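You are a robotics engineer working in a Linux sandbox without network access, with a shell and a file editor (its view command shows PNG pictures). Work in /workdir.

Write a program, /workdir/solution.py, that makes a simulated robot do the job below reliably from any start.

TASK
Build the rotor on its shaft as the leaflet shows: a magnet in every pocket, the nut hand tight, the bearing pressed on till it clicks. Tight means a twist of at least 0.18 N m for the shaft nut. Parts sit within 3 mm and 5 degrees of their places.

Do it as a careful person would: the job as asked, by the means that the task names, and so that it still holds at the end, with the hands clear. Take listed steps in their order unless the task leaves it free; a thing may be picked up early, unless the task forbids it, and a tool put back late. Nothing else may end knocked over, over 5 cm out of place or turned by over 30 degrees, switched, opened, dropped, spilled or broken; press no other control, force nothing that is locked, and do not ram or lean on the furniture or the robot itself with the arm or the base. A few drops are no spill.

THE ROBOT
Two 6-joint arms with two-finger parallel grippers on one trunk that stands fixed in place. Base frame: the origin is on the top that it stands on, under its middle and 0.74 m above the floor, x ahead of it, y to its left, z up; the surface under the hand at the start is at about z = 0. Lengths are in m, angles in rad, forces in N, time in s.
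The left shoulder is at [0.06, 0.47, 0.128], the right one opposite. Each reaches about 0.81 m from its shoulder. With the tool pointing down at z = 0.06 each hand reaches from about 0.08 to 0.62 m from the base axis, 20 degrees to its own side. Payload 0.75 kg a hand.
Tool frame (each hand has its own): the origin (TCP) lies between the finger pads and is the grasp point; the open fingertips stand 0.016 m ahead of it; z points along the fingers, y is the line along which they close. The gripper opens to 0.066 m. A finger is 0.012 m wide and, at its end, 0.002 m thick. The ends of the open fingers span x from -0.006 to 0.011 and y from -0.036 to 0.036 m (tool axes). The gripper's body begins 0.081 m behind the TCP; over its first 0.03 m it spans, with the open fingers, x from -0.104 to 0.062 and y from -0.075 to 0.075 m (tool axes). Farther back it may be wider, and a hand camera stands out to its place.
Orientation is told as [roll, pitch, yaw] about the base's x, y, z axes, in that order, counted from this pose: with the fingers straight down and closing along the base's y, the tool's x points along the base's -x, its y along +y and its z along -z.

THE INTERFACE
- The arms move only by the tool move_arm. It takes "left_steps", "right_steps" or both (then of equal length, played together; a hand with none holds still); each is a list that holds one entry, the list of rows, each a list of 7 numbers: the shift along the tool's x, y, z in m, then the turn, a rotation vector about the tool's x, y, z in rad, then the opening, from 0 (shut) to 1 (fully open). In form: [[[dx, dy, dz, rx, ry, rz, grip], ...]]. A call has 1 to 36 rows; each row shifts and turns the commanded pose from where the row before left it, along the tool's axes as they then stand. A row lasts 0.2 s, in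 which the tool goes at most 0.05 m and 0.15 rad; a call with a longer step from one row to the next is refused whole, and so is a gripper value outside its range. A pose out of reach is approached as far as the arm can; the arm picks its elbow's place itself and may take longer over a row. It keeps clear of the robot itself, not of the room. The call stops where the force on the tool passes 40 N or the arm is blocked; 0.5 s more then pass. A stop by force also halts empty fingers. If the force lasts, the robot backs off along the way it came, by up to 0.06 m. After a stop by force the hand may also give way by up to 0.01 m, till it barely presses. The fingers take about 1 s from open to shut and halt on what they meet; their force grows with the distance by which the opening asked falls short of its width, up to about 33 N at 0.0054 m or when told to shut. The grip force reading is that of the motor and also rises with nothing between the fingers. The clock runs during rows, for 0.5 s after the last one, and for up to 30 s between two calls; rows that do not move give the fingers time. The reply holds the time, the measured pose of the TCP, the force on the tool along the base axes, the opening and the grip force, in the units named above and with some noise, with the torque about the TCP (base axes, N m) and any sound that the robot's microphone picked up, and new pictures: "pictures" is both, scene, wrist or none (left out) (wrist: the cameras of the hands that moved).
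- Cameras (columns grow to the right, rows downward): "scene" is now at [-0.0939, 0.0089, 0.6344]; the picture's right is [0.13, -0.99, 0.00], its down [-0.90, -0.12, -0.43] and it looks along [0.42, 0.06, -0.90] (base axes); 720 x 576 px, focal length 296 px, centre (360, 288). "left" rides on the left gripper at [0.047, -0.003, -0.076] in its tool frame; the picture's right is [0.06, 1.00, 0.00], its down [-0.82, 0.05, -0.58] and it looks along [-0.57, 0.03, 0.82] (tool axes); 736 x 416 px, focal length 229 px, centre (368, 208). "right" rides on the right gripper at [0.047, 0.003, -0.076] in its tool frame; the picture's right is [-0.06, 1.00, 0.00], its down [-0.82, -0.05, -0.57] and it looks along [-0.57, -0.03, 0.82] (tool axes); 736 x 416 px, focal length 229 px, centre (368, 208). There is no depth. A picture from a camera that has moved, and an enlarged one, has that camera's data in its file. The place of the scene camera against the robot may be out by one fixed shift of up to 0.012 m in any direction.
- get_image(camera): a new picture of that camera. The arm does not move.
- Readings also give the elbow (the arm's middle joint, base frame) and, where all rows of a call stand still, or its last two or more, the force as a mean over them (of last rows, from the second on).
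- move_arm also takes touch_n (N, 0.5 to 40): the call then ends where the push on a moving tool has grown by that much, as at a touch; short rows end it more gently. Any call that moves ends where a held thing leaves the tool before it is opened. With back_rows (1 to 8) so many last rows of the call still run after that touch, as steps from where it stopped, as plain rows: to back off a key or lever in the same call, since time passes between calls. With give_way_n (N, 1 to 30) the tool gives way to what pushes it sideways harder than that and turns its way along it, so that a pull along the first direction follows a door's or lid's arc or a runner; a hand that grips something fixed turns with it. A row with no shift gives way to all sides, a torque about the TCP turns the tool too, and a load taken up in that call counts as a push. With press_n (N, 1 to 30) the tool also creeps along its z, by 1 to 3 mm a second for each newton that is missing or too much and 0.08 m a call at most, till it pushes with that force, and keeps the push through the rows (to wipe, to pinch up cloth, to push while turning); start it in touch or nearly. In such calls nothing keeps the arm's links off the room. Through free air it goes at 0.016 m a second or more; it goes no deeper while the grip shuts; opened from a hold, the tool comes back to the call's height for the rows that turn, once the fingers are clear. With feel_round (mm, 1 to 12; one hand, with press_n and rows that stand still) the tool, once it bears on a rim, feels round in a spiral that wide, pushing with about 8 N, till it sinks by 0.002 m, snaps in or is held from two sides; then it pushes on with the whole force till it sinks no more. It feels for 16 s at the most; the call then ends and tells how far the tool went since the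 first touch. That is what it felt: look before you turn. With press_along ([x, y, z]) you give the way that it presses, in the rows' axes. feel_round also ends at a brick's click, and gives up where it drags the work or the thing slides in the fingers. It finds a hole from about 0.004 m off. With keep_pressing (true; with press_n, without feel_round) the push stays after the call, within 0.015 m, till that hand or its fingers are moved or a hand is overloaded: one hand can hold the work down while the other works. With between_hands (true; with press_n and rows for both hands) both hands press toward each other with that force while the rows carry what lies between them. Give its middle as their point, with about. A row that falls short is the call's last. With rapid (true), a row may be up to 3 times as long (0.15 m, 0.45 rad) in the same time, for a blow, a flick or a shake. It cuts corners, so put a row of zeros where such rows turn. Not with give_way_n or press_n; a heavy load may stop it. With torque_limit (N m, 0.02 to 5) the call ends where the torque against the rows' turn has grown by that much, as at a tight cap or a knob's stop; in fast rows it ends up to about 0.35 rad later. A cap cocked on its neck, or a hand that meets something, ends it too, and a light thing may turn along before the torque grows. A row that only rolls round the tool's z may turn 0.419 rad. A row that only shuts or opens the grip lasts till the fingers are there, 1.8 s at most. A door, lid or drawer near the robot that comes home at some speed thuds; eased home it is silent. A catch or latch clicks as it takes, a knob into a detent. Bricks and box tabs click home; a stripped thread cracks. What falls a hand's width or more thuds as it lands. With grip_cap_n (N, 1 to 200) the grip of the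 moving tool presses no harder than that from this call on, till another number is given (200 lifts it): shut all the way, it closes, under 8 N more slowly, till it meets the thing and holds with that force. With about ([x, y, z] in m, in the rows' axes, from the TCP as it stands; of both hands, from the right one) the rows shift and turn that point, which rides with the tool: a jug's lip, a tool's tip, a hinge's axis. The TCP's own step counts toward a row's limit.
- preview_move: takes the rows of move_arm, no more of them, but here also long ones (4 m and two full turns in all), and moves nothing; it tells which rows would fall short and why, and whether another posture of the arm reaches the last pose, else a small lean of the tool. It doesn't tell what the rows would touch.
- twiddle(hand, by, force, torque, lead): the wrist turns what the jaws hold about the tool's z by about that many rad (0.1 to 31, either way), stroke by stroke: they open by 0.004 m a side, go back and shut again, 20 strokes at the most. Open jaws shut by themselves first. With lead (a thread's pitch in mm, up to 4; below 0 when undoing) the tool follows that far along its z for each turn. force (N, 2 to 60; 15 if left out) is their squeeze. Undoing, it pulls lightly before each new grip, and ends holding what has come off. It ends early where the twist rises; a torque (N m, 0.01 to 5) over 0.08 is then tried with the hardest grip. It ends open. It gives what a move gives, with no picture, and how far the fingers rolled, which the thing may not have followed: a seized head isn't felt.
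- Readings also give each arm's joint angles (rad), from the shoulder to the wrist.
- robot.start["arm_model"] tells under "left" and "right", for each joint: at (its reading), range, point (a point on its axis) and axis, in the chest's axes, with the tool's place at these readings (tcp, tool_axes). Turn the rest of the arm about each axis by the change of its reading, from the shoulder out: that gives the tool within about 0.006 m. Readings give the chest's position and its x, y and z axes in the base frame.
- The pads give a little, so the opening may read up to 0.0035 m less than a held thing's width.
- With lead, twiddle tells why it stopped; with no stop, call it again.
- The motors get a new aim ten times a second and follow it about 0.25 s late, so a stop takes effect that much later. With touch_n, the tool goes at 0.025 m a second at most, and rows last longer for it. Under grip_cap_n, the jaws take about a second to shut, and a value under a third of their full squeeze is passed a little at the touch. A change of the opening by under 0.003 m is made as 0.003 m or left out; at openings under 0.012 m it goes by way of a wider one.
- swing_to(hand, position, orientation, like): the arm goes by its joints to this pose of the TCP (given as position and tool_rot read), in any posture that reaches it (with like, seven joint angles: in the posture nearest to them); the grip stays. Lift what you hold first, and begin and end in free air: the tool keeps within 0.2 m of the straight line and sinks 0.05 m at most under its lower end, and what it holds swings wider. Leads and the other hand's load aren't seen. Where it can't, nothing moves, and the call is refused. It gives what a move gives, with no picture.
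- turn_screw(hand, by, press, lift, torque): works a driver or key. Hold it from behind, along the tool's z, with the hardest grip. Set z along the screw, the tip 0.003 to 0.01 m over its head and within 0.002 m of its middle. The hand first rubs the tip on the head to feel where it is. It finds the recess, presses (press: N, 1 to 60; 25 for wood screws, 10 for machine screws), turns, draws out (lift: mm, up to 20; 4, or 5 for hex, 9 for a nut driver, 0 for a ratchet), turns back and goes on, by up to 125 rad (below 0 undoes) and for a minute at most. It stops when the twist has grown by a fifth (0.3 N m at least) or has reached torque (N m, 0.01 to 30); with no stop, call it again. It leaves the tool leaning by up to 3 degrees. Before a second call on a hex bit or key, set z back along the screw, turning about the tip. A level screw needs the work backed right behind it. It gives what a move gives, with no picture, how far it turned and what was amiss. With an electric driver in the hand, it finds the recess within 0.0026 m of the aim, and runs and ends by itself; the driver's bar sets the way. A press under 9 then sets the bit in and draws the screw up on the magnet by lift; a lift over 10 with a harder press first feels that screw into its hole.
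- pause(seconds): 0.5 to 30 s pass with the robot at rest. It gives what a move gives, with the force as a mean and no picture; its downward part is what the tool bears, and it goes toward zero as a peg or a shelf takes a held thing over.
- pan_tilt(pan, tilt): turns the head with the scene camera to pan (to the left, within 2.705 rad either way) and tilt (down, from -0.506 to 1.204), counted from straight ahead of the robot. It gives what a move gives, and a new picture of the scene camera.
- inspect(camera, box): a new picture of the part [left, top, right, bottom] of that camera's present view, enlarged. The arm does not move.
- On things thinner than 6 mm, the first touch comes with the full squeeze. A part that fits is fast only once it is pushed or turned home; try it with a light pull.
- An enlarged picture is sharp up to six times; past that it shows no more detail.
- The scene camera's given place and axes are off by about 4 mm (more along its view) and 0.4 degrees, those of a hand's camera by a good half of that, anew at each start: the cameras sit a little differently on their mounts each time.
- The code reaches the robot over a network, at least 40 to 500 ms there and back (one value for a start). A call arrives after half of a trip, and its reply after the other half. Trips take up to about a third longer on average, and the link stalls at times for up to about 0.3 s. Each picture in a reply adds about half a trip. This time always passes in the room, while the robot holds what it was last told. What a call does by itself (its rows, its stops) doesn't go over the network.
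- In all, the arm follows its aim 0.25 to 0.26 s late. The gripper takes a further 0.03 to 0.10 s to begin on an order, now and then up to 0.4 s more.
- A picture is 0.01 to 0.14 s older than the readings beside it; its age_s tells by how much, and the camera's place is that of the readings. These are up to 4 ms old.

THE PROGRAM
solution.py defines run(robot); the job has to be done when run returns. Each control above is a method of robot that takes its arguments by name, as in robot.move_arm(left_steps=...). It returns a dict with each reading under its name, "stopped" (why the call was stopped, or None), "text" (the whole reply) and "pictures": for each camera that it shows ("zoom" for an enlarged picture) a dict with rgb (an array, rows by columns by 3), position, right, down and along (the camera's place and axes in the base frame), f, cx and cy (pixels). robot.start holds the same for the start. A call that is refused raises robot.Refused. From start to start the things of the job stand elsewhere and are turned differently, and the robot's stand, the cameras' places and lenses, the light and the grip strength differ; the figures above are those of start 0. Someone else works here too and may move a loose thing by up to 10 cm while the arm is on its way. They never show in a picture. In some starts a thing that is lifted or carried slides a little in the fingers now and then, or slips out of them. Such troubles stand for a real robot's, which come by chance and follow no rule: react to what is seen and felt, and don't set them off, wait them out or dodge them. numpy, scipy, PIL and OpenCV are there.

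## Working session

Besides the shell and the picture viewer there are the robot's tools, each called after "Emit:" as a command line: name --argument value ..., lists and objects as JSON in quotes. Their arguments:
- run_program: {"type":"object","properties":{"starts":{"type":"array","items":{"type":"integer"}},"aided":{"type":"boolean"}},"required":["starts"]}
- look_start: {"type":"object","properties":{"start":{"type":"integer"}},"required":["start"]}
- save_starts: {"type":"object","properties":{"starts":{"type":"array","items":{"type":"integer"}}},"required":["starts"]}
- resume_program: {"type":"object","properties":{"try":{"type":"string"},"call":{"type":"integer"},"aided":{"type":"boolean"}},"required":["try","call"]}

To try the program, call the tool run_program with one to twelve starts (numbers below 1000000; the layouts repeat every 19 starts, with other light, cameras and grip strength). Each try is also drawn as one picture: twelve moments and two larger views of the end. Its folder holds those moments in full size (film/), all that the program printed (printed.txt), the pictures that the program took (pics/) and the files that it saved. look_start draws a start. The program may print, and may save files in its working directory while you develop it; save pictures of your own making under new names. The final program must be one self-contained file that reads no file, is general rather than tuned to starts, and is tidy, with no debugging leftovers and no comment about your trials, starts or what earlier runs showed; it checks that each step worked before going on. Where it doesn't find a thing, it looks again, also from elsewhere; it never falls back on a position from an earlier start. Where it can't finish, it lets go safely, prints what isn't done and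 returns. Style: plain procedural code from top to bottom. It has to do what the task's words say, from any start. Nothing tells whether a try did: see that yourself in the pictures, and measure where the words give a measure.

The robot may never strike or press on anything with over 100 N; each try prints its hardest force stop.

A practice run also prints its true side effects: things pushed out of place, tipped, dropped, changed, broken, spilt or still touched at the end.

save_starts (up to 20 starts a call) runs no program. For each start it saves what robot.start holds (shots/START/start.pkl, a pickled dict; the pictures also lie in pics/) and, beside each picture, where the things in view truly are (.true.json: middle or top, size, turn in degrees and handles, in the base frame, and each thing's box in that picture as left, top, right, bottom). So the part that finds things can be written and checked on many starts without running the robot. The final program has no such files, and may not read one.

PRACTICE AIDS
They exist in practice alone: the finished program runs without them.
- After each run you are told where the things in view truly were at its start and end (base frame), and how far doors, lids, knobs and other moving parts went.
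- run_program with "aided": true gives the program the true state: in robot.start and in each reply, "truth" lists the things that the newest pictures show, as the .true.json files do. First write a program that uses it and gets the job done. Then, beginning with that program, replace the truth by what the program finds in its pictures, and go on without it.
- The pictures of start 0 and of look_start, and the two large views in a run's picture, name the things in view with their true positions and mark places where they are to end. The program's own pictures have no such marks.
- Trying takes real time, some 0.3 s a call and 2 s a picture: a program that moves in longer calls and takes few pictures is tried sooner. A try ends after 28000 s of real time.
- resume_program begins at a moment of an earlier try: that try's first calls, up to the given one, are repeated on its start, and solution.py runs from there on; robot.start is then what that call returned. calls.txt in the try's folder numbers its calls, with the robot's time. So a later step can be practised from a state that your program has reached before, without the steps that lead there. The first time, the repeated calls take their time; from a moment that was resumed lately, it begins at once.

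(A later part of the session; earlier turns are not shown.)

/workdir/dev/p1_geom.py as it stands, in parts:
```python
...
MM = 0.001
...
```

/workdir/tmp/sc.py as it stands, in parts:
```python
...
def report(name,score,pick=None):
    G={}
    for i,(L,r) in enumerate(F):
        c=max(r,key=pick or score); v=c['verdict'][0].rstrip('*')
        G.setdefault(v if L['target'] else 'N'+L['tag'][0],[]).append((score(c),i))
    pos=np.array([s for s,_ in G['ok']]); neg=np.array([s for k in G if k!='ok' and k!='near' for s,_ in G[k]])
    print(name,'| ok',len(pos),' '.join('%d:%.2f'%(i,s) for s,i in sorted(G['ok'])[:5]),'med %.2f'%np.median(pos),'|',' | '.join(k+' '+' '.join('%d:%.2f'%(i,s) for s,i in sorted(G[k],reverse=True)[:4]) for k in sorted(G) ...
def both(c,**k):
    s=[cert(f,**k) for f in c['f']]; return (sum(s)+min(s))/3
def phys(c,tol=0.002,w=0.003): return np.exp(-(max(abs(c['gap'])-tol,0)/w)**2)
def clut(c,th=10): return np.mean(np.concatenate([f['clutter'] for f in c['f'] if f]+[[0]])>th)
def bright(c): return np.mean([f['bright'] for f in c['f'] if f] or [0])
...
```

```bash
cd /workdir; cat dev/p9_a_astray.py; echo ------; cat dev/debug.py; echo -----; cat dev/looks.py tmp/ev.py tmp/a1.py
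```

```text
# ---------------------------------------------------------------- parts that have been moved or dropped


def survey(job):
    """Looks at the table from the head, with the arms out of the way."""
    for arm in job.arms:
        park(arm)
    job.robot.pan_tilt(pan=job.head[0], tilt=job.head[1])
    return scene_view(job.robot)


def new_things(job):
    """The places where the head's view differs from its first one, other than by what the work explains."""
    for solid in job.homes + loose_solids(job) + job.built:
        hide(job.view, solid, 7)
    points = grid(0.5, 0.002) + (0.2, 0, 0.006)
    side = int(np.sqrt(len(points)))
    first, now = (sample(view.image, project(view, points).reshape(side, side, 2)) for view in (job.first_view, job.view))
    change = cv2.blur(norm(now - first * np.median(now / (first + 1e-6), (0, 1))).astype(np.float32), (3, 3)).ravel()
    new = (change > 14) & in_sight(job.view, project(job.view, points))
    count, labels = cv2.connectedComponents(cv2.dilate(new.reshape(side, side).astype(np.uint8), np.ones((5, 5))))
    blobs = [points[new & (labels.ravel() == k)] for k in range(1, count)]
    return [blob.mean(0) * (1, 1, 0) for blob in blobs if len(blob) > 8]


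def viewpoints(job, centre, height):
    """The hand that is best placed to look at the centre, and two poses for it that look from different sides."""
    solids, options = obstacles(job), []
    for arm, yaw in product(job.arms, np.arange(0, 360, 30) * DEG):
        T = hand_pose(centre + rz(yaw) @ (-0.035, 0, height), yaw)
        past_rotor = np.linspace(centre + 0.005 * UP, apply(T, arm.mount[:3, 3]), 30)[5:]
        blocked = min(clearance(solids, past_rotor) - 0.015, 0) * (centre[2] < COLLAR - 0.005)
        options.append((merit(room(arm, T, FULL_GAP, solids)) + 0.3 * blocked + 0.002 * (arm is job.last), arm, yaw, T))
    pairs = [(min(a[0], b[0]) + 0.3 * a[0], a[1], a[3], b[3]) for a, b in permutations(options, 2)
             if a[1] is b[1] and 50 * DEG < abs(wrap(a[2] - b[2])) < 130 * DEG]
    return max(pairs, key=lambda pair: pair[0])[1:]


def resting(part, centre, leaning, spin):
    """Poses that differ by a turn about the vertical, with the part's middle over the centre and its lowest point as high."""
    turns = [0] if leaning == 0 and part.name not in ("magnet", "nut") else range(0, 360, 10)
    poses = [pose(axes=rz(a * DEG) @ rot((0, leaning * DEG, 0)) @ rz(spin * DEG)) @ pose(-part.height / 2 * UP) for a in turns]
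    return [shifted(T, centre - apply(T, part.solid)[:, 2].min() * UP) for T in poses]


def guesses(view, part, centre, half, heights):
    """The part's likeliest poses among the ways in which it may lean. Lying flat counts in a pose's favour."""
    edges, pixel = ANY_WAY[part.name], 0.0015 if half < 0.05 else 0.002
    spins = {"magnet": range(0, 180, 30 if half < 0.05 else 90), "nut": (0, 30)}.get(part.name, (0,))
    found = []
    for leaning, spin in [(0, 0), *product(range(15, 91, 15) if half < 0.05 else (90,), spins)]:
        T = best_places(view, resting(part, centre, leaning, spin), thinned(edges, 110), grid(half, pixel, heights), pixel)[0]
        T = fit(view, T, edges, (4, 4, 6, 10, 10, 10), (3, 2, 1.5, 1, 0.7, 0.5))
        found.append((certainty(view, T, edges) * coloured_like(view, part, T), T, leaning % 90 == spin % 90 == 0))
    return [entry[:2] for entry in sorted(found, key=lambda entry: -entry[0] - 0.3 * entry[2])[:5]]


def is_possible(job, part, P):
    """A magnet can't lie within the table or a fixture, and nothing counts that has been ruled out."""
    middle = apply(P, part.height / 2 * UP)
    sunk = -min(middle[2], clearance([ConvexHull(solid - 0.05 * UP * (solid[:, 2:] == 0)).equations for solid in fixtures(job)], middle[None]))
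    return (part is not A_MAGNET or sunk < 0.001) and all(norm(middle - place) > 0.008 for place in job.ruled_out)


def look_for(job, part, centre, half, heights=(0, 0.013)):
    """Looks from two sides for the part, however it lies, within half of the centre. Gives a certainty and its pose."""
    arm, *poses = viewpoints(job, centre, 0.06 + max(heights) + max(half, part.height))
    use(job, arm)
    arm.opening, edges = FULL_GAP, ANY_WAY[part.name]
    views, found = [], []
    for T in poses:
        travel(arm, within_reach(arm, T))
        command(arm, [])
        views.append(hand_view(arm, centre + (np.mean(heights) + 0.01) * UP, half + part.radius + 0.012))
        for solid in loose_solids(job) + job.built * int(centre[2] == 0):
            hide(views[-1], solid, 3)
        found += guesses(views[-1], part, centre, half, heights)
        log('guesses', part.name, centre / MM, half, ['%.2f %s' % (s, xyh(P)) for s, P in found[-5:-3]])  #D
        if max(share for share, _ in found) < 0.25:
            return 0, None
    results = []
    for _, P in found:
        P = fit(views, P, edges, (4, 4, 6, 8, 8, 8), (4, 3, 2, 1.5, 1, 0.7))
        shares = [certainty(view, fit(view, P, edges, np.ones(6), (1.5, 1, 0.6, 0.5)), edges) * coloured_like(view, part, P) for view in views]
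        results.append(((sum(shares) + min(shares)) / 3 * is_possible(job, part, P), P))
    share, P = max(results, key=lambda entry: entry[0])
    log('look_for', part.name, '%.2f' % share, xyh(P), (apply(P, part.height / 2 * UP) / MM).round(), truth_of(part, P))  #D
    return share, P if P[2, 2] >= 0 else P @ pose(part.height * UP, rot((np.pi, 0, 0)))


def places_to_look(job, part, near, seat):
    """Where the part may be, the likeliest places first: centre, half width and heights of each."""
    def by_distance(places):
        return sorted((place * (1, 1, 0) for place in places if min(norm(place - arm.points[0]) for arm in job.arms) < 0.66),
                      key=lambda place: norm(place - near))

    if part is A_MAGNET:
        on_stand = job.stand[:3, 3] + STACK_TOP * UP, 0.025, (-0.016, 0)
    else:
        on_stand = seat[:3, 3], 0.009, np.arange(0, SHAFT_TIP - seat[2, 3], 0.012)
    if near[2] > COLLAR and norm(near[:2] - seat[:2, 3]) < 0.05:
        yield on_stand
    elif near[2] < 0.05:
        yield near * (1, 1, 0), 0.025
    job.view = survey(job)
    for solid in loose_solids(job) + job.built:
        hide(job.view, solid)
    alike = [] if part is A_MAGNET else locate(job.view, part, CELLS, CELL / 2, 0.002, 3)
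    likely = [P[:3, 3] for share, P in alike if share > 0.7 and coloured_like(job.view, part, P)]
    changed = new_things(job)
    log('new things', np.round(np.array(by_distance(changed)) / MM).tolist(), 'near', near / MM, ['%.2f %s' % (s, xyh(P)[:2]) for s, P in alike])  #D
    seen = []
    for places in (likely, changed, [near], [P[:3, 3] for _, P in alike], [home.mean(0) for home in job.homes]):
        for place in by_distance(places)[:6]:
            if all(norm(place - other) > 0.012 for other in seen):
                seen.append(place)
                yield place, 0.025
    yield on_stand
    for cell in by_distance(CELLS):
        yield cell, CELL / 2


def search(job, part, near, seat):
    """The pose of the part that was last near there. A doubtful sighting counts only if no better one turns up."""
    best = 0, None
    for looks, place in enumerate(places_to_look(job, part, near, seat)):
        best = max(best, look_for(job, part, *place), key=lambda sighting: sighting[0])
        if best[0] > max(0.42, 0.56 - 0.03 * looks):
            return best[1]
    raise Trouble("the %s is not to be seen where a hand can get it" % part.name)


def fetch(job, part, P):
    """Grips the part as it lies and puts it on a bare place, upright if it can.
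    Gives its pose then, or None if no hand can grip it or it doesn't lift."""
    plan = plan_fetch(job, part, P)
    arm, T, edges, middle = plan.arm, plan.tool, ANY_WAY[part.name], part.height / 2 * UP
    log('fetch', arm.name, '%.3f' % plan.worth, xyh(T), '%.1f' % (plan.gap / MM), plan.sets_up, xyh(pose(axes=plan.turn @ P[:3, :3])))  #D
    if plan.worth < -0.015:
        return None
    use(job, arm)
    arm.opening = plan.gap
    travel(arm, shifted(T, -0.055 * T[:3, 2]))
    for back, doubt in ((0.055, 0.012), (0.025, 0.004)):
        move(arm, shifted(T, -back * T[:3, 2]), 0.01)
        settle(arm, shifted(T, -back * T[:3, 2]), (1.5, 2, 1), 3)
        if norm(arm.tool[:3, 3] + back * T[:3, 2] - T[:3, 3]) > 0.008:
            arm.barred.append(T)
            return fetch(job, part, P)
        view = hand_view(arm, apply(P, middle), max(part.radius, part.height / 2) + doubt)
        seen = best_places(view, [P], thinned(edges, 110), grid(doubt, 0.001, (-0.002, 0, 0.002)), 0.001)[0]
        seen = fit(view, seen, edges, (3, 3, 1, 1.5, 1.5, 3), (1.5, 1, 0.6, 0.5))
        log('again', '%.2f' % certainty(view, seen, edges), (difference(seen, P) / U).round(1), truth_of(part, seen))  #D
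        if certainty(view, seen, edges) > 0.35:
            shift = apply(seen, middle) - apply(P, middle)
            T, P = shifted(T, shift), shifted(P, shift)
    if touch_down(arm, T, T[:3, 2], 0.005):
        move(arm, shifted(arm.tool, 0.001 * UP), learn=False)
    set_opening(arm, 0)
    state(arm, 'shut', T)  #D
    if arm.gap < 0.002:
        raise Slipped
    held = inv(arm.tool) @ P
    held[1, 3] -= apply(held, middle)[1]
    if not lifts(arm):
        let_go(arm, plan.gap)
        return None
    T = plan_put(job, arm, part, held, plan.turn @ P[:3, :3], plan.gap)
    log('put at', xyh(T), xyh(T @ held))  #D
    return put_down(arm, part, held, T, plan.gap)


def recover(job, part, near, seat):
    """Finds the part that was last near there, and sees to it that it stands upright and free on the table."""
    job.ruled_out = []
    for _ in range(8):
        P = seen = search(job, part, near, seat)
        upright = levelled(part, P)
        elsewhere = norm(upright[:3, 3] - near) > 0.025
        cramped = max(rooms(job, arm, part, upright, 0.025).max() for arm in job.arms) < ENOUGH
        try:
            if lean(P) > 3 * DEG or P[2, 3] > 0.007 or cramped or not elsewhere:
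                P = fetch(job, part, P)
        except Slipped:
            log('SLIPPED in fetch', xyh(job.last.tool))  #D
            near = job.last.tool[:3, 3]
            let_go(job.last, FULL_GAP if job.last.tool[2, 3] > 0.1 else open_for(part))
            continue
        if P is None:
            job.ruled_out.append(apply(seen, part.height / 2 * UP))
        elif abs(P[2, 2]) < 0.9:
            near = apply(P, part.height / 2 * UP)
        else:
            job.lying[part.name].append(levelled(part, P))
            return
    raise Trouble("the %s cannot be stood up" % part.name)


------

# ================================================================ DEBUG
import pickle, time, functools, os, traceback
from PIL import Image
np.set_printoptions(precision=2, suppress=True, linewidth=220)
U = np.repeat([MM, DEG], 3)
DBG = SimpleNamespace(log=open('log.txt', 'w'), n=0, robot=None, views=[], t=0.0, p=0)
def log(*a):
    print('[%3d %5.0fs]' % (DBG.n, DBG.t), *a, file=DBG.log); DBG.log.flush()
def xyh(T):
    return None if T is None else np.r_[T[:3, 3] / MM, heading(T) / DEG, lean(T) / DEG].round(1)
class Spy:
    def __init__(s, robot):
        s._r = robot; s.start = robot.start; s.Refused = robot.Refused
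    def __getattr__(s, name):
        f = getattr(s._r, name)
        def g(**kw):
            DBG.n += 1
            r = f(**kw)
            if name in ('inspect', 'get_image', 'pan_tilt') or r.get('pictures'):
                META.setdefault('pics', {})[DBG.n] = DBG.p; DBG.p += len(r['pictures'])
            DBG.t = r.get('time_s', DBG.t); DBG.truth = r.get('truth', getattr(DBG, 'truth', None))
            extra = [l for l in r.get('text', '').split('\n') if not l.startswith(('time_s', 'left_', 'right_', 'chest', 'head', 'stops so far', 'truth', 'left joints', 'right joints'))]
            if name not in ('inspect', 'get_image') and (extra or r.get('stopped')): log('   >>', name, extra or r.get('stopped'))
            return r
        return g
def wrapped(name):
    def deco(w):
        f = globals()[name]
        globals()[name] = functools.wraps(f)(lambda *a, **k: w(f, *a, **k))
    return deco
@wrapped('make_view')
def _(f, picture, camera):
    v = f(picture, camera); v.n = DBG.n; v.pic = {k: picture[k] for k in ('f', 'cx', 'cy')}; v.items = []; v.arm = None; v.truth = getattr(DBG, 'truth', None)
    DBG.views.append(v)
    if len(DBG.views) > 3: flush(DBG.views.pop(0))
    return v
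@wrapped('hand_view')
def _(f, arm, *a, **k):
    v = f(arm, *a, **k); v.arm = dict(tool=arm.tool.copy(), gap=arm.gap, mount=arm.mount.copy(), name=arm.name); return v
@wrapped('support')
def _(f, view, T, edges):
    r = f(view, T, edges)
    if hasattr(view, 'items'): view.items.append((r, T, edges))
    return r
META = {}
def flush(v):
    best = {}
    for r, T, e in v.items:
        key = (len(e) // 30, tuple(np.round(T[:2, 3] / 0.03)))
        if key not in best or r[0] > best[key][0][0]: best[key] = (r, T, e)
    items = sorted(best.values(), key=lambda x: -x[0][0])[:12]
    META[v.n] = dict(truth=v.truth, camera=v.camera, pic=v.pic, arm=v.arm, items=[(r, T, e.astype(np.float32)) for r, T, e in items])
    if v.image.shape[1] > 1000: Image.fromarray(np.clip(v.image ** 2 / 255, 0, 255).astype(np.uint8)).save('scene_%03d.jpg' % v.n, quality=95)
@wrapped('find_in_scene')
def _(f, view, part, *a, **k):
    t = time.process_time(); r = f(view, part, *a, **k); log('scene', part.name, [xyh(T) for T in r], '%.1fs' % (time.process_time() - t)); return r
@wrapped('locate')
def _(f, view, part, *a, **k):
    r = f(view, part, *a, **k); log('  locate', part.name, ['%.2f %s' % (s, xyh(T)[:4]) for s, T in r[:4]]); return r
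@wrapped('solve_offsets')
def _(f, arm, stand, sights):
    before = difference(true_pose(arm, sights[-1][0]) @ sights[-1][1], stand) / U
    f(arm, stand, sights); log('calib', arm.name, 'miss', before, 'offsets', arm.offsets / DEG, arm.shift / MM)
@wrapped('face_key')
def _(f, stand, views):
    r = f(stand, views); log('stand', xyh(r)); return r
def state(arm, tag, T=None):
    r = arm.reply
    log('  ', tag, 'z %.1f' % (arm.tool[2, 3] / MM), '' if T is None else (difference(arm.tool, T) / U).round(1), 'F', r.get(arm.name + '_mean force', r.get(arm.name + '_wrist_force')), 'gap %.1f' % (arm.gap / MM))
@wrapped('drive')
def _(f, arm, path, rest=2, learn=True, **k):
    q0, a0, lag = arm.joints.copy(), inverse(arm, arm.aim), arm.lag.copy()
    r = f(arm, path, rest, learn, **k)
    META.setdefault('drives', []).append(dict(n=DBG.n, arm=arm.name, q0=q0, a0=a0, goal=path[-1], rows=len(path), aim=inverse(arm, arm.aim), q1=arm.joints.copy(), lag=lag, learn=learn, done=r, gap=arm.gap, J=forward(arm, arm.joints)[1], w=np.r_[arm.reply.get(arm.name + '_mean force', arm.reply[arm.name + '_wrist_force']), arm.reply[arm.name + '_ft_torque']]))
    return r
RESUME = None
def checkpoint(job, extra=None):
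    arms = [{k: v for k, v in vars(a).items() if k not in ('robot', 'reply')} for a in job.arms]
    rest = {k: v for k, v in vars(job).items() if k not in ('robot', 'arms', 'steps', 'last', 'view', 'first_view')}
    for v in (job.first_view, job.view):
        vf = os.path.abspath('view_%d.pkl' % v.n)
        if not os.path.exists(vf): pickle.dump(SimpleNamespace(**dict(vars(v), items=[], image=np.round(v.image).astype(np.uint8))), open(vf, 'wb'))
    extra = dict(view='view_%d.pkl' % job.view.n, first_view='view_%d.pkl' % job.first_view.n, last=getattr(getattr(job, 'last', None), 'name', None))
    pickle.dump(dict(arms=arms, rest=rest, left=len(job.steps), n=DBG.n, extra=extra), open('ck_%d.pkl' % DBG.n, 'wb'))
def truth_of(part, T):
    ts = [t for t in (getattr(DBG, 'truth', None) or []) if part.name in t['name']]
    if not ts: return ''
    c = apply(T, (0, 0, part.height / 2)); t = min(ts, key=lambda t: norm(np.array(t['centre']) - c))
    return 'TRUE %s %s' % (np.round(np.array(t['centre']) * 1000).astype(int), t['yaw']) + (' tilt %s' % t['tilt'] if t.get('tilt') else '')
@wrapped('run')
def _(f, robot):
    global prepare, make_arm
    spy = Spy(robot)
    if RESUME:
        ck = pickle.load(open(RESUME, 'rb')); DBG.n = ck['n']
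        def make_arm(robot, name):
            a = SimpleNamespace(robot=robot, **[a for a in ck['arms'] if a['name'] == name][0]); a.reply = robot.start; return a
        def prepare(job):
            vars(job).update(ck['rest']); job.steps = job.steps[-ck['left']:]
            for k in ('view', 'first_view'):
                v = pickle.load(open(os.path.dirname(RESUME) + '/' + ck['extra'][k], 'rb')); v.image = v.image.astype(np.float32); setattr(job, k, v)
            job.last = ([a for a in job.arms if a.name == ck['extra']['last']] + [None])[0]
    try:
        f(spy)
    finally:
        for v in DBG.views: flush(v)
        pickle.dump(META, open('meta.pkl', 'wb'))
-----
exec(open('/workdir/dev/lib.py').read())
import re
src=''.join(open(f).read() for f in sorted(glob.glob('/workdir/dev/p[1-9]_*.py')))
exec('\n'.join(l for l in src.split('\n') if not l.endswith('  #D')))
def cases(pattern='032_*'):
    out=[]
    for run in sorted(glob.glob('/workdir/runs/'+pattern)):
        M=pickle.load(open(run+'/meta.pkl','rb')); run=run.split('/')[-1]
        for L in M.get('looks',[]):
            off=L['stand'][:3,3]-np.round(L['stand'][:3,3]/0.05)*0.05
            truth={tuple(t['centre']):t for n in L['ns'] for t in M[n]['truth'] if 'magnet' in t['name']}
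            known=[s.mean(0) for s in L['loose']+L['built'] if len(s)==8 and np.ptp(s[:,2])>0.03]
            L['truth']=[dict(t,c=np.array(t['centre'])+off) for t in truth.values() if all(norm(np.array(t['centre'])+off-k)>0.007 for k in known)]
            L['target']=[t for t in L['truth'] if all(norm(t['c']-s)>0.004 for s in L['strays']) and norm((t['c']-L['centre'])[:2])<0.04 and (t['c'][2]>0.06)==(L['centre'][2]>0)]
            L['run']=run; out.append(L)
    return out
def judge(L,P):
    """'ok', 'near' (right place, wrong way), 'other' stray, or 'false'"""
    if P is None: return 'none',None
    c=apply(P,0.016*UP)
    for t in sorted(L['truth'],key=lambda t:norm(t['c']-c))[:1]:
        d=c-t['c']; tilt=min(t.get('tilt',0),180-t.get('tilt',0)); dl=min(lean(P)/DEG,180-lean(P)/DEG)-tilt
        y=P[:3,1]; dy=wrap(np.arctan2(y[1],y[0])/DEG-t['yaw'],180) if abs(y[2])<0.7 else 0
        e=np.r_[d/MM,dl,dy].round(0)
        if norm(d)<0.02: return ('ok' if norm(d[:2])<0.0075 and abs(d[2])<0.005 and abs(dl)<10 and abs(dy)<12 else 'near')+('' if any(t is u for u in L['target']) else '*'),e
    return 'false',None
import os; os.environ['OMP_NUM_THREADS']='1'; os.environ['OPENBLAS_NUM_THREADS']='1'
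exec(open('/workdir/dev/looks.py').read())
cv2.setNumThreads(1)
from multiprocessing import Pool
exec(open('/workdir/tmp/%s.py'%sys.argv[1]).read())
C=cases()
def prep(L):
    views=[view_of(L['run'],n)[0] for n in L['ns']]
    job=SimpleNamespace(stand=L['stand'],tray=L['tray'],pegs=L['pegs'],ruled_out=[],built=L['built'])
    L['hide']=[s for s in L['loose']+L['built'] if not any(norm((s.mean(0)-c)[:2])<0.002 for c in L['strays'])]
    L['hide_loose']=[s for s in L['loose'] if not any(norm((s.mean(0)-c)[:2])<0.002 for c in L['strays'])]
    return job,views
def one(i):
    L=C[i]; job,views=prep(L); t0=time.time()
    share,P=identify(job,L,views)
    return i,share,P,time.time()-t0
if __name__=='__main__':
    idx=[int(a) for a in sys.argv[2:]] or range(len(C))
    R=Pool(2).map(one,idx,1); pickle.dump(R,open('/workdir/tmp/res_%s.pkl'%sys.argv[1],'wb'))
    G={}
    for i,share,P,t in R:
        v,e=judge(C[i],P); G.setdefault((v if C[i]['target'] else 'NEG '+C[i]['tag']+' '+v),[]).append((share,i,e))
    for k,g in sorted(G.items()):
        g.sort(key=lambda x:x[0],reverse=not k.startswith('ok'))
        print(k,len(g),' '.join('%d:%.2f%s'%(i,s,str(e.astype(int).tolist()).replace(' ','') if k.startswith('near') else '') for s,i,e in g[:14]),'| median %.2f'%np.median([x[0] for x in g]))
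    print('time %.1f'%np.mean([r[3] for r in R]))
MAGNET_BOX=box_edges((2.25,8.25,15.75),1.2)+np.r_[0,0,0.25*MM,np.zeros(9)]
def identify(job,L,views,part=A_MAGNET):
    centre,half,heights=L['centre'],L['half'],L['heights']; edges=MAGNET_BOX; found=[]
    for view in views:
        for solid in (L['hide'] if centre[2]==0 else L['hide_loose']): hide(view,solid,3)
    heights=(-0.0005,0.003,0.0128) if centre[2]==0 else (-0.016,-0.004,0)
    pixel=0.0018
    for leaning, spin in [(0, 0), *product(range(15, 91, 15), range(0,180,30))]:
        if leaning==90 and spin>90: continue
        poses=resting(part, centre, leaning, spin)
        if leaning%90==0 and spin%90==0: poses=poses[:18]
        T = best_places(views, poses, thinned(edges, 90), grid(half, pixel, heights), pixel)[0]
        found.append((leaning,spin,T))
    pickle.dump(found,open('/workdir/tmp/cache/%s_%d.pkl'%(L['run'],L['ns'][0]),'wb'))
    results=[]
    for _,_,P in found:
        P = fit(views, P, edges, (3, 3, 3, 8, 8, 8), (3, 2, 1.5, 1, 0.7))
        shares = [certainty(view, fit(view, P, edges, np.ones(6), (1.5, 1, 0.6, 0.5)), edges) for view in views]
        results.append(((sum(shares) + min(shares)) / 3 * is_possible(job, part, P), P))
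    return max(results, key=lambda entry: entry[0])
```

```bash
cd /workdir; cat tmp/feat.py; echo ----; cat tmp/sc.py; echo ----; cat tmp/sc2.py; echo ----; cat tmp/vw.py; echo; echo ---; cat tmp/drop.py; echo ---; cat tmp/collect.py
```

```text
import sys; sys.argv=['x','a1']; __name__='x'
exec(open('/workdir/tmp/ev.py').read())
def face_points():
    rows=[]
    for k,(face,a,b) in enumerate([(0,1,2),(1,0,2),(2,0,1)]):
        half=np.array([2.5,8.5,16])
        for s in (1,-1):
            for u in np.linspace(-1,1,max(2,int(half[a])))*(half[a]-1.7):
                for v in np.linspace(-1,1,max(2,int(half[b])))*(half[b]-1.7):
                    p=np.zeros(3); p[face]=s*half[face]; p[a]=u; p[b]=v; n=np.zeros(3); n[face]=s
                    rows.append(np.r_[(p+(0,0,16))*MM,n])
    return np.array(rows)
FP=face_points()
PTS=cuboid((-2.5,2.5),(-8.5,0,8.5),(0,8,16,24,32))
def gap_of(job,L,P):
    pts=apply(P,PTS)
    solids=[s-0.05*UP*(s[:,2:]==0) for s in fixtures(job)]+L['hide_loose']+[apply(job.stand,cylinder(*z)) for z in STAND_SOLIDS+[(27,44,81.7)]]+[cuboid((-13,13),(-13,13),(-13,0))+c for c in L['strays']][:0]
    g=np.min([pts[:,2]]+[(pts@h[:,:3].T+h[:,3]).max(1) for h in (ConvexHull(s).equations for s in solids)],0)
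    hollows=[job.tray@T@pose(axes=rz(0)) for T in TRAY_SLOTS]+[job.stand@pose(STACK_FOOT*UP)@T for T in POCKETS]
    for H in hollows:
        q=apply(inv(H),pts); g[(np.abs(q[:,0])<0.0045)&(np.abs(q[:,1])<0.0105)&(q[:,2]>-0.002)&(g<0)]=0
    return g.min()
def view_feat(view,T,edges):
    _, pixels, normals, _ = facing_samples(view, T, edges)
    offset, contrast, _, px = measure(view, T, edges, 0.5 * MM)
    seen = in_sight(view, pixels)
    if len(offset)<10: return None
    outward = (normals * np.sign(np.sum(normals * (pixels - pixels.mean(0)), 1))[:, None])[seen]
    p=apply(T,FP[:,:3]); n=FP[:,3:]@T[:3,:3].T; c=np.sum(n*unit(view.camera[:3,3]-p),1); vis=c>0.25
    if not hasattr(view,'grad'): view.grad=np.hypot(*[norm(cv2.Sobel(view.image,cv2.CV_32F,*o))/4 for o in ((1,0),(0,1))])
    pp=project(view,p); vis&=in_sight(view,pp)
    clutter=sample(view.grad,pp[vis][None])[0] if vis.any() else np.zeros(0)
    top=n[:,2]>n[:,2].max()-1e-6
    around=project(view,apply(T,0.016*UP)+cylinder(24,0,0))
    bright=np.median(sample(view.image,pp[top][None]))/np.median(sample(view.image,around[None]))
    return dict(offset=offset,contrast=contrast,outward=outward,seen=seen,pixels=pixels[seen],px=px,clutter=clutter,bright=bright)
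def work(i):
    L=C[i]; job,views=prep(L); edges=MAGNET_BOX
    for view in views:
        for solid in (L['hide'] if L['centre'][2]==0 else L['hide_loose']): hide(view,solid,3)
    out=[]
    for leaning,spin,P in pickle.load(open('/workdir/tmp/cache/%s_%d.pkl'%(L['run'],L['ns'][0]),'rb')):
        P = fit(views, P, edges, (3, 3, 3, 8, 8, 8), (2.5, 1.5, 1, 0.7))
        Ts=[fit(view, P, edges, (1,1,1,1,1,1), (1.5, 1, 0.6, 0.5)) for view in views]
        out.append(dict(cls=(leaning,spin),P=P,Ts=Ts,f=[view_feat(v,T,edges) for v,T in zip(views,Ts)],gap=gap_of(job,L,P),verdict=judge(L,P)))
    return out
import __main__; __main__.work=work; work.__module__='__main__'
R=Pool(2).map(work,range(len(C)),1)
pickle.dump([(dict(tag=L['tag'],target=L['target']),r) for L,r in zip(C,R)],open('/workdir/tmp/feat.pkl','wb'))
----
import pickle,sys,numpy as np
F=pickle.load(open('/workdir/tmp/feat.pkl','rb')); MM=0.001
def cert(f,sig=0.35,pw=2,sat=8,floor=0.02,kappa=12):
    if f is None: return 0.
    if ('alike',kappa) not in f: f['alike',kappa]=np.exp(kappa*(f['outward']@f['outward'].T-1))
    a=f['alike',kappa]; g=np.minimum(f['contrast']/sat,1)*np.exp(-np.abs(f['offset']/(sig*MM))**pw)
    good=a@g/a.sum(1)
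    return np.exp(np.average(np.log(good+floor),weights=1/a.sum(1)))*min(1,1.5*f['seen'].mean())
def report(name,score,pick=None):
    G={}
    for i,(L,r) in enumerate(F):
        c=max(r,key=pick or score); v=c['verdict'][0].rstrip('*')
        G.setdefault(v if L['target'] else 'N'+L['tag'][0],[]).append((score(c),i))
    pos=np.array([s for s,_ in G['ok']]); neg=np.array([s for k in G if k!='ok' and k!='near' for s,_ in G[k]])
    print(name,'| ok',len(pos),' '.join('%d:%.2f'%(i,s) for s,i in sorted(G['ok'])[:5]),'med %.2f'%np.median(pos),'|',' | '.join(k+' '+' '.join('%d:%.2f'%(i,s) for s,i in sorted(G[k],reverse=True)[:4]) for k in sorted(G) if k!='ok'),'| inv',int((pos[:,None]<neg).sum()))
def both(c,**k):
    s=[cert(f,**k) for f in c['f']]; return (sum(s)+min(s))/3
def phys(c,tol=0.002,w=0.003): return np.exp(-(max(abs(c['gap'])-tol,0)/w)**2)
def clut(c,th=10): return np.mean(np.concatenate([f['clutter'] for f in c['f'] if f]+[[0]])>th)
def bright(c): return np.mean([f['bright'] for f in c['f'] if f] or [0])
if __name__=='__main__':
    report('base',both)
    best=[max((c for c in r if c['verdict'][0].startswith('ok')),key=both,default=None) for L,r in F if L['target']]
    print('no ok candidate',[i for (i,L),b in zip([(i,L) for i,(L,r) in enumerate(F) if L['target']],best) if b is None]); best=[b for b in best if b]
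    neg=[max(r,key=both) for L,r in F if not L['target']]; neg=[c for c in neg if both(c)>0.3]
    for nm,fn in [('gap',lambda c:c['gap']/MM),('clut',clut),('bright',bright),('dis',lambda c:np.linalg.norm(c['Ts'][0][:3,3]-c['Ts'][1][:3,3])/MM)]:
        print(nm,np.percentile([fn(c) for c in best],[0,3,10,50,90,97,100]).round(2),'neg',np.percentile([fn(c) for c in neg],[0,3,10,50,90,97,100]).round(2))
    report('phys',lambda c:both(c)*phys(c))
    for k in [dict(sig=0.5,pw=4),dict(sig=0.5,pw=4,sat=5),dict(sig=0.4,pw=4,sat=6),dict(sig=0.5,pw=4,kappa=4),dict(sig=0.5,pw=4,floor=0.1)]: report(str(k),lambda c:both(c,**k)*phys(c))
----
__name__='x'; exec(open('/workdir/tmp/sc.py').read())
def show(i,k=3,sc=both):
    L,r=F[i]; print(i,L['tag'],[(t['centre'],t['tilt']) for t in L['target']])
    top=sorted(r,key=sc,reverse=True)[:k]; top+=[c for c in sorted(r,key=sc,reverse=True) if c['verdict'][0]=='ok'][:1]
    for c in top: print('   %.2f'%sc(c),['%.2f'%cert(f) for f in c['f']],c['cls'],c['verdict'][0],'' if c['verdict'][1] is None else c['verdict'][1].astype(int),'gap %.1f clut %.2f br %.2f'%(c['gap']/MM,clut(c),bright(c)),[len(f['offset']) for f in c['f'] if f])
if len(sys.argv)>1:
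    for i in map(int,sys.argv[1:]): show(i,2)
----
exec(open('/workdir/dev/looks.py').read())
C=cases(); R={r[0]:r for r in pickle.load(open('/workdir/tmp/res_%s.pkl'%sys.argv[1],'rb'))}
ims=[]
for i in map(int,sys.argv[2:]):
    L=C[i]; P=R[i][2]; print(i,L['run'],L['tag'],'%.2f'%R[i][1],None if P is None else xyh(P),[(np.round(t['c']/MM),t['yaw'],t['tilt']) for t in L['target']])
    for n in L['ns']:
        v=view_of(L['run'],n)[0]; im=draw(v,[] if P is None else [(P,MAGNET_BOX[::3])])
        c=project(v,L['target'][0]['c'] if L['target'] else apply(P,0.016*UP)); c=np.clip(c,(150,150),(736-150,416-150)).astype(int)
        im=im[c[1]-150:c[1]+150,c[0]-150:c[0]+150].copy(); cv2.putText(im,'%d %.2f'%(i,R[i][1]),(5,22),0,0.6,(255,0,255),2); ims.append(im)
while len(ims)%4: ims.append(ims[-1]*0)
Image.fromarray(np.vstack([np.hstack(ims[k:k+4]) for k in range(0,len(ims),4)])).save('/workdir/tmp/m.png')

---
import traceback
def build(job):
    rng = np.random.default_rng(int(abs(job.lying['stack'][0][0, 3]) * 1e6) + SEED)
    for name in ORDER:
        part = [p for p in LOOSE if p.name == name][0]
        seat = job.stand @ pose(COLLAR * UP)
        log('=====', 'drop', name, 'checkpoint', DBG.n); checkpoint(job)
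        try:
            P = job.lying[name][-1 if name != 'magnet' else rng.integers(len(job.lying[name]))]
            arm = max(job.arms, key=lambda a: rooms(job, a, part, P, 0.025).max())
            use(job, arm)
            try:
                go_over(job, arm, part, P, seat); held = take(job, arm, part, P, seat)
                if held is None:
                    log('NOT TAKEN'); let_go(arm, open_for(part)); near = P[:3, 3]
                else:
                    s = rng.uniform(-0.4, 0.85)
                    goal = arm.tool[:3, 3] + max(s, 0) * (seat[:3, 3] - arm.tool[:3, 3]) + np.r_[rng.normal(0, 0.012, 2), 0]
                    goal[2] = CRUISE if s > 0 else rng.uniform(0.08, CRUISE)
                    travel(arm, within_reach(arm, pose(goal, rot(np.r_[rng.normal(0, 0.06, 2), 0]) @ arm.tool[:3, :3])))
                    set_opening(arm, open_for(part)); raise Slipped
            except Slipped:
                near = arm.tool[:3, 3]; let_go(arm, open_for(part))
            log('DROPPED', near / MM); t0, n0 = DBG.t, DBG.n
            recover(job, part, near, seat)
            log('RECOVERED', xyh(job.lying[name][-1]), truth_of(part, job.lying[name][-1]), DBG.t - t0, DBG.n - n0); print(name, 'ok', DBG.n - n0, end='; ')
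        except Exception as e:
            log('FAILED', traceback.format_exc()); print(name, 'FAILED', e, end='; '); break
---
def record(job, part, centre, half, heights=(0, 0.013), tag=''):
    arm, *poses = viewpoints(job, centre, 0.06 + max(heights) + max(half, part.height))
    use(job, arm)
    arm.opening, ns = FULL_GAP, []
    for T in poses:
        travel(arm, within_reach(arm, T))
        command(arm, [])
        ns.append(hand_view(arm, centre + (np.mean(heights) + 0.01) * UP, half + part.radius + 0.012).n)
    META.setdefault('looks', []).append(dict(ns=ns, centre=centre, half=half, heights=heights, loose=loose_solids(job), built=list(job.built), stand=job.stand, tray=job.tray, pegs=job.pegs, tag=tag, strays=list(job.strays)))

def build(job):
    rng = np.random.default_rng(int(abs(job.stand[0, 3]) * 1e6))
    job.strays = []
    for _, action, *details in job.steps[:2]:
        action(job, *details)
    part, k = A_MAGNET, 0
    offset = job.stand[:3, 3] - np.round(job.stand[:3, 3] / 0.05) * 0.05
    for drop in rng.permutation([1, 1, 1, 1, 1, 0]):
        place = job.steps[2 + k][3]
        if not drop:
            bring(job, part, place); k += 1; continue
        seat = job.stand @ place
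        log('=====', 'drop', 'checkpoint', DBG.n); checkpoint(job)
        arm, P, _ = choose(job, part, seat)
        use(job, arm)
        try:
            go_over(job, arm, part, P, seat); held = take(job, arm, part, P, seat)
            if held is None:
                let_go(arm, open_for(part)); continue
            s = rng.uniform(-0.35, 1.15)
            A = at_height(arm.tool, CRUISE); B = at_height(turn_seat(job, arm, part, held, seat) @ inv(held), CRUISE)
            if s < 0:
                move(arm, at_height(A, rng.uniform(0.07, 0.14)), 0.02); arm.opening = open_for(part); move(arm, A, 0.01)
            else:
                move(arm, A, 0.02); path = line(arm, A, B, 0.02); i = min(int(s * len(path)), len(path) - 1)
                move(arm, path[i]); arm.opening = open_for(part)
                move(arm, nudged(path[min(i + 3, len(path) - 1)], np.r_[rng.normal(0, 0.01, 2), 0, rng.normal(0, 0.1, 2), 0]), 0.02)
        except Slipped:
            pass
        near = arm.tool[:3, 3]; let_go(arm, open_for(part))
        job.view = survey(job)
        known = [s.mean(0) for s in loose_solids(job) + job.built] + job.strays
        strays = [np.array(t['centre']) + offset for t in DBG.truth if 'magnet' in t['name']]
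        strays = [c for c in strays if min(norm(c - o) for o in known) > 0.009]
        changed = sorted((c for c in new_things(job) if min(norm(c - a.points[0]) for a in job.arms) < 0.66), key=lambda c: norm(c - near))
        log('DROPPED', near / MM, np.array(strays) / MM, np.round(np.array(changed) / MM).tolist())
        META.setdefault('surveys', []).append(dict(n=job.view.n, first=job.first_view.n, near=near, strays=strays, old=list(job.strays), changed=changed))
        for c in strays[:1]:
            if c[2] > 0.06: break
            close = [p for p in changed if norm((p - c)[:2]) < 0.03]
            record(job, part, min(close, key=lambda p: norm(p - c)) if close else c * (1, 1, 0), 0.025, tag='true' if close else 'unseen')
        false = [p for p in changed if all(norm((p - c)[:2]) > 0.05 for c in strays + job.strays) and abs(p[1]) < 0.4]
        if false and rng.random() < 0.7: record(job, part, false[rng.integers(min(3, len(false)))], 0.025, tag='false')
        if not strays or strays[0][2] > 0.06 or rng.random() < 0.3: record(job, part, job.stand[:3, 3] + STACK_TOP * UP, 0.025, (-0.016, 0), tag='rotor')
        for c in strays[:1]:
            if c[2] < 0.06: job.lying['bearing'].append(pose(c * (1, 1, 0))); job.built.append(cuboid((-13, 13), (-13, 13), (-13, 13)) + c)
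            job.strays.append(c)
```

```bash
cd /workdir; cat > tmp/sc3.py <<'E'
__name__='x'; exec(open('/workdir/tmp/sc.py').read())
def flat(c):
    P=c['P']; return np.abs(P[2,:3]).max()>np.cos(4*np.pi/180)
def n(c): return sum(len(f['offset']) for f in c['f'] if f)
K=dict(sig=0.45,pw=4)
for nm,sc in [
 ('base',lambda c:both(c)),
 ('K',lambda c:both(c,**K)),
 ('K clut',lambda c:both(c,**K)*(1-clut(c))),
 ('K clut2',lambda c:both(c,**K)*min(1,1.15-clut(c))),
 ('K clut br',lambda c:both(c,**K)*min(1,1.15-clut(c))*min(1,bright(c))**2),
 ('K clut br ph',lambda c:both(c,**K)*min(1,1.15-clut(c))*min(1,bright(c))**2*phys(c,0.003,0.008)),
 ('b clut br',lambda c:both(c)*min(1,1.15-clut(c))*min(1,bright(c))**2),
 ('b clut br ph',lambda c:both(c)*min(1,1.15-clut(c))*min(1,bright(c))**2*phys(c,0.003,0.008)),
 ]:
    report(nm,sc); report('   +flat',sc,lambda c:sc(c)*(1+0.15*flat(c)))
E
python3 tmp/sc3.py
```

```text
base | ok 53 69:0.42 8:0.45 80:0.46 13:0.49 3:0.50 med 0.68 | Nf 12:0.44 9:0.39 109:0.39 107:0.36 | Nr 105:0.67 49:0.62 86:0.61 91:0.58 | near 44:0.62 14:0.60 60:0.51 26:0.40 | inv 143
   +flat | ok 55 116:0.38 8:0.39 69:0.42 80:0.46 13:0.49 med 0.68 | Nf 12:0.44 9:0.39 109:0.39 107:0.36 | Nr 105:0.67 49:0.62 86:0.61 91:0.58 | near 44:0.62 14:0.60 26:0.40 113:0.26 | inv 190
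K | ok 53 69:0.45 8:0.49 80:0.53 23:0.55 3:0.58 med 0.77 | Nf 12:0.54 9:0.47 109:0.46 7:0.43 | Nr 105:0.76 86:0.71 49:0.70 46:0.69 | false 113:0.31 | near 44:0.71 14:0.69 60:0.63 116:0.48 | inv 155
   +flat | ok 54 69:0.45 8:0.47 80:0.53 23:0.55 60:0.57 med 0.77 | Nf 12:0.54 9:0.47 109:0.46 7:0.43 | Nr 105:0.76 86:0.71 49:0.70 46:0.69 | false 113:0.31 | near 44:0.71 14:0.69 116:0.48 26:0.45 | inv 174
K clut | ok 53 69:0.37 8:0.41 3:0.46 80:0.48 23:0.49 med 0.72 | Nf 12:0.49 9:0.42 7:0.38 109:0.36 | Nr 105:0.41 79:0.40 86:0.38 91:0.38 | false 113:0.29 | near 44:0.64 60:0.56 14:0.49 116:0.42 | inv 11
   +flat | ok 55 116:0.37 69:0.37 8:0.41 3:0.46 80:0.48 med 0.71 | Nf 12:0.49 9:0.42 7:0.38 109:0.36 | Nr 105:0.41 79:0.40 86:0.38 91:0.38 | false 113:0.29 | near 44:0.64 14:0.49 26:0.40 | inv 18
K clut2 | ok 53 69:0.44 8:0.48 80:0.53 3:0.54 23:0.55 med 0.77 | Nf 12:0.54 9:0.47 7:0.43 109:0.43 | Nr 105:0.49 79:0.48 2:0.46 86:0.46 | near 44:0.71 60:0.63 14:0.60 116:0.48 | inv 11
   +flat | ok 54 69:0.44 8:0.47 80:0.53 3:0.54 23:0.55 med 0.76 | Nf 12:0.54 9:0.47 7:0.43 109:0.43 | Nr 105:0.49 79:0.48 2:0.46 86:0.46 | near 44:0.71 14:0.60 116:0.48 26:0.45 | inv 13
K clut br | ok 52 69:0.44 8:0.48 23:0.53 3:0.54 13:0.61 med 0.76 | Nf 12:0.54 9:0.47 7:0.43 107:0.40 | Nr 105:0.49 79:0.48 91:0.46 43:0.44 | near 44:0.71 60:0.63 14:0.60 116:0.48 | inv 9
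   +flat | ok 53 69:0.44 8:0.47 23:0.53 3:0.54 60:0.57 med 0.76 | Nf 12:0.54 9:0.47 7:0.43 107:0.40 | Nr 105:0.49 79:0.48 91:0.46 43:0.44 | near 44:0.71 14:0.60 116:0.48 26:0.45 | inv 11
K clut br ph | ok 52 69:0.44 8:0.47 23:0.53 3:0.54 13:0.61 med 0.76 | Nf 7:0.40 107:0.40 9:0.39 109:0.37 | Nr 105:0.49 43:0.44 91:0.42 35:0.42 | near 44:0.70 14:0.60 60:0.57 116:0.48 | inv 3
   +flat | ok 53 69:0.44 8:0.47 23:0.53 3:0.54 60:0.56 med 0.76 | Nf 7:0.40 107:0.40 9:0.39 109:0.37 | Nr 105:0.49 43:0.44 91:0.42 35:0.42 | near 44:0.70 14:0.60 116:0.48 26:0.43 | inv 3
b clut br | ok 53 80:0.36 69:0.41 8:0.44 3:0.47 23:0.48 med 0.68 | Nf 12:0.44 9:0.39 7:0.36 107:0.35 | Nr 105:0.43 79:0.41 43:0.39 91:0.38 | near 44:0.62 14:0.52 60:0.51 26:0.40 | inv 10
   +flat | ok 55 80:0.36 116:0.38 8:0.39 69:0.41 3:0.47 med 0.67 | Nf 12:0.44 9:0.39 7:0.36 107:0.35 | Nr 105:0.43 79:0.41 43:0.39 91:0.38 | near 44:0.62 14:0.52 26:0.40 113:0.26 | inv 18
b clut br ph | ok 54 80:0.36 8:0.39 69:0.41 3:0.47 23:0.48 med 0.67 | Nf 107:0.35 7:0.33 9:0.32 109:0.32 | Nr 105:0.43 43:0.39 59:0.37 91:0.36 | near 44:0.61 14:0.52 116:0.39 26:0.39 | inv 5
   +flat | ok 55 80:0.36 116:0.38 8:0.39 69:0.41 3:0.47 med 0.67 | Nf 107:0.35 7:0.33 9:0.32 109:0.32 | Nr 105:0.43 43:0.39 59:0.37 91:0.36 | near 44:0.61 14:0.52 26:0.39 113:0.22 | inv 7
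```

```bash
cd /workdir; cat > tmp/sc4.py <<'E'
__name__='x'; exec(open('/workdir/tmp/sc.py').read())
K=dict(sig=0.45,pw=4)
sc=lambda c:both(c,**K)*min(1,1.15-clut(c))
for i,(L,r) in enumerate(F):
    if L['tag']=='rotor':
        c=max(r,key=sc); P=c['P']; m=P[:3,3]+0.016*P[:3,2]
        print(i,'T' if L['target'] else '-',c['verdict'][0],'%.2f'%sc(c),'z %.1f'%(m[2]*1000),'lean %.0f'%np.degrees(np.arccos(abs(P[2,2]))),'gap %.1f clut %.2f br %.2f'%(c['gap']/MM,clut(c),bright(c)))
E
python3 tmp/sc4.py
```

```text
2 - false 0.46 z 81.2 lean 12 gap -13.4 clut 0.40 br 0.74
5 - false 0.43 z 70.2 lean 66 gap -17.5 clut 0.27 br 1.04
10 - false 0.43 z 85.0 lean 12 gap -11.9 clut 0.43 br 0.81
17 - false 0.37 z 84.2 lean 11 gap -12.2 clut 0.35 br 0.86
25 - false 0.40 z 80.5 lean 28 gap -3.0 clut 0.27 br 0.91
31 - false 0.42 z 73.8 lean 89 gap -13.8 clut 0.35 br 0.48
35 - false 0.42 z 95.5 lean 10 gap 0.0 clut 0.52 br 1.13
43 - false 0.44 z 96.4 lean 13 gap 0.0 clut 0.46 br 1.01
46 - false 0.40 z 83.5 lean 38 gap -12.9 clut 0.24 br 0.93
49 - false 0.41 z 76.0 lean 86 gap -12.7 clut 0.32 br 1.12
56 - false 0.39 z 95.8 lean 6 gap 0.0 clut 0.44 br 1.09
59 - false 0.41 z 96.4 lean 7 gap 0.0 clut 0.42 br 1.07
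63 - false 0.36 z 82.7 lean 47 gap -16.0 clut 0.31 br 0.79
67 - false 0.41 z 84.2 lean 11 gap -12.2 clut 0.43 br 0.89
71 - false 0.40 z 84.1 lean 11 gap -12.3 clut 0.43 br 0.85
74 - false 0.41 z 84.1 lean 11 gap -12.4 clut 0.42 br 0.76
79 - false 0.48 z 84.2 lean 10 gap -12.0 clut 0.23 br 1.03
83 - false 0.41 z 76.5 lean 44 gap -1.1 clut 0.42 br 0.93
86 - false 0.46 z 81.8 lean 29 gap -2.0 clut 0.25 br 0.81
91 - false 0.46 z 75.5 lean 89 gap -12.7 clut 0.30 br 1.08
97 - false 0.38 z 65.7 lean 89 gap -18.3 clut 0.25 br 1.02
100 - false 0.41 z 80.6 lean 80 gap -6.4 clut 0.24 br 1.01
105 - false 0.49 z 85.2 lean 30 gap -3.4 clut 0.24 br 1.17
110 T ok 0.64 z 90.9 lean 89 gap 0.5 clut 0.22 br 1.29
115 - false 0.44 z 85.4 lean 11 gap -11.5 clut 0.40 br 0.97
```

```bash
cd /workdir; cat > tmp/sc4.py <<'E'
__name__='x'; exec(open('/workdir/tmp/sc.py').read())
K=dict(sig=0.45,pw=4)
sc=lambda c:both(c,**K)*min(1,1.25-1.5*clut(c))
report('x',sc)
for i,(L,r) in enumerate(F):
    c=max(r,key=sc); P=c['P']; m=P[:3,3]+0.016*P[:3,2]
    if L['tag']!='rotor' and (not L['target'] and sc(c)>0.35 or L['target'] and (sc(c)<0.6 or c['verdict'][0]!='ok' or abs(c['gap'])>0.003)):
        print(i,'T' if L['target'] else '-',c['verdict'][0],'%.2f'%sc(c),'z %.1f'%(m[2]*1000),'lean %.0f'%np.degrees(np.arccos(abs(P[2,2]))),'gap %.1f clut %.2f br %.2f'%(c['gap']/MM,clut(c),bright(c)),[(t['centre'],t['tilt']) for t in L['target']])
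E
python3 tmp/sc4.py; python3 tmp/vw.py a1 12 9 109 7 44 14 60 116
```

```text
x | ok 53 69:0.45 8:0.49 80:0.53 3:0.54 23:0.55 med 0.76 | Nf 12:0.54 9:0.47 7:0.43 109:0.42 | Nr 105:0.48 79:0.47 86:0.45 91:0.43 | near 44:0.71 60:0.63 14:0.57 116:0.48 | inv 8
3 T ok 0.54 z 28.4 lean 9 gap -2.2 clut 0.21 br 1.22 [([0.181, -0.035, 0.03], 0)]
6 T ok 0.91 z 12.3 lean 89 gap -3.3 clut 0.10 br 1.39 [([0.117, 0.078, 0.015], 90)]
7 - false 0.43 z 8.1 lean 90 gap -5.1 clut 0.12 br 1.06 []
8 T ok 0.49 z 19.1 lean 8 gap -9.5 clut 0.17 br 1.24 [([0.122, -0.141, 0.02], 0)]
9 - false 0.47 z 4.7 lean 76 gap -6.4 clut 0.11 br 1.07 []
12 - false 0.54 z 1.3 lean 88 gap -8.2 clut 0.09 br 1.25 []
13 T ok 0.61 z 22.8 lean 19 gap -3.2 clut 0.09 br 1.10 [([0.172, -0.143, 0.023], 16)]
14 T near* 0.57 z 28.1 lean 15 gap -2.9 clut 0.28 br 1.14 [([0.182, -0.126, 0.03], 0)]
23 T ok 0.55 z 17.7 lean 90 gap 0.9 clut 0.11 br 0.98 [([0.151, -0.264, 0.017], 90)]
26 T near 0.45 z 6.3 lean 89 gap -4.4 clut 0.10 br 1.32 [([0.003, -0.164, 0.012], 90)]
34 T ok 0.90 z 1.2 lean 90 gap -3.3 clut 0.00 br 1.52 [([0.288, -0.083, 0.003], 90)]
44 T near 0.71 z 12.4 lean 53 gap -4.1 clut 0.10 br 1.30 [([0.247, -0.247, 0.009], 90)]
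60 T near 0.63 z 15.0 lean 77 gap -6.1 clut 0.13 br 1.21 [([0.197, -0.08, 0.017], 90)]
69 T ok 0.45 z 6.9 lean 89 gap -2.0 clut 0.17 br 1.59 [([0.24, -0.126, 0.009], 90)]
75 T ok* 0.80 z 16.6 lean 1 gap 0.6 clut 0.09 br 1.47 [([0.149, -0.133, 0.009], 90)]
78 T ok 0.75 z 23.5 lean 16 gap -5.3 clut 0.25 br 1.31 [([0.179, -0.287, 0.023], 16)]
80 T ok 0.53 z 8.7 lean 63 gap -1.3 clut 0.09 br 0.89 [([0.134, -0.154, 0.01], 62)]
107 - false 0.40 z 19.0 lean 38 gap -2.1 clut 0.18 br 1.00 []
109 - false 0.42 z 9.4 lean 65 gap -5.6 clut 0.22 br 0.72 []
113 T near 0.31 z 22.2 lean 6 gap -6.5 clut 0.11 br 1.28 [([0.098, -0.082, 0.028], 0)]
116 T near 0.48 z 7.9 lean 79 gap -1.0 clut 0.13 br 1.45 [([0.16, -0.215, 0.003], 90)]
12 032_start40 false 0.42 [ 140.6  214.2    2.1 -154.4   89.8] []
9 032_start40 false 0.35 [ 130.3  225.2    5.4 -150.3   22.7] []
109 032_start50 false 0.41 [ 97.5 -60.7  -0.5  96.   67.6] []
7 032_start40 false 0.37 [107.7 211.6   2.1  48.3  76.5] []
44 032_start44 true 0.65 [ 266.5 -244.6    8.6  177.6   89.7] [(array([ 254., -230.,    9.]), 108.0, 90)]
14 032_start41 true 0.56 [ 168.9 -129.7   15.5    0.4   15.2] [(array([ 180., -114.,   30.]), -55.0, 0)]
60 032_start45 true 0.53 [ 198.1 -102.4   11.3  -91.5   76.9] [(array([197., -89.,  17.]), -175.0, 90)]
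116 032_start51 true 0.46 [ 168.5 -235.     0.1  130.6   77. ] [(array([ 159., -220.,    3.]), -146.0, 90)]
```

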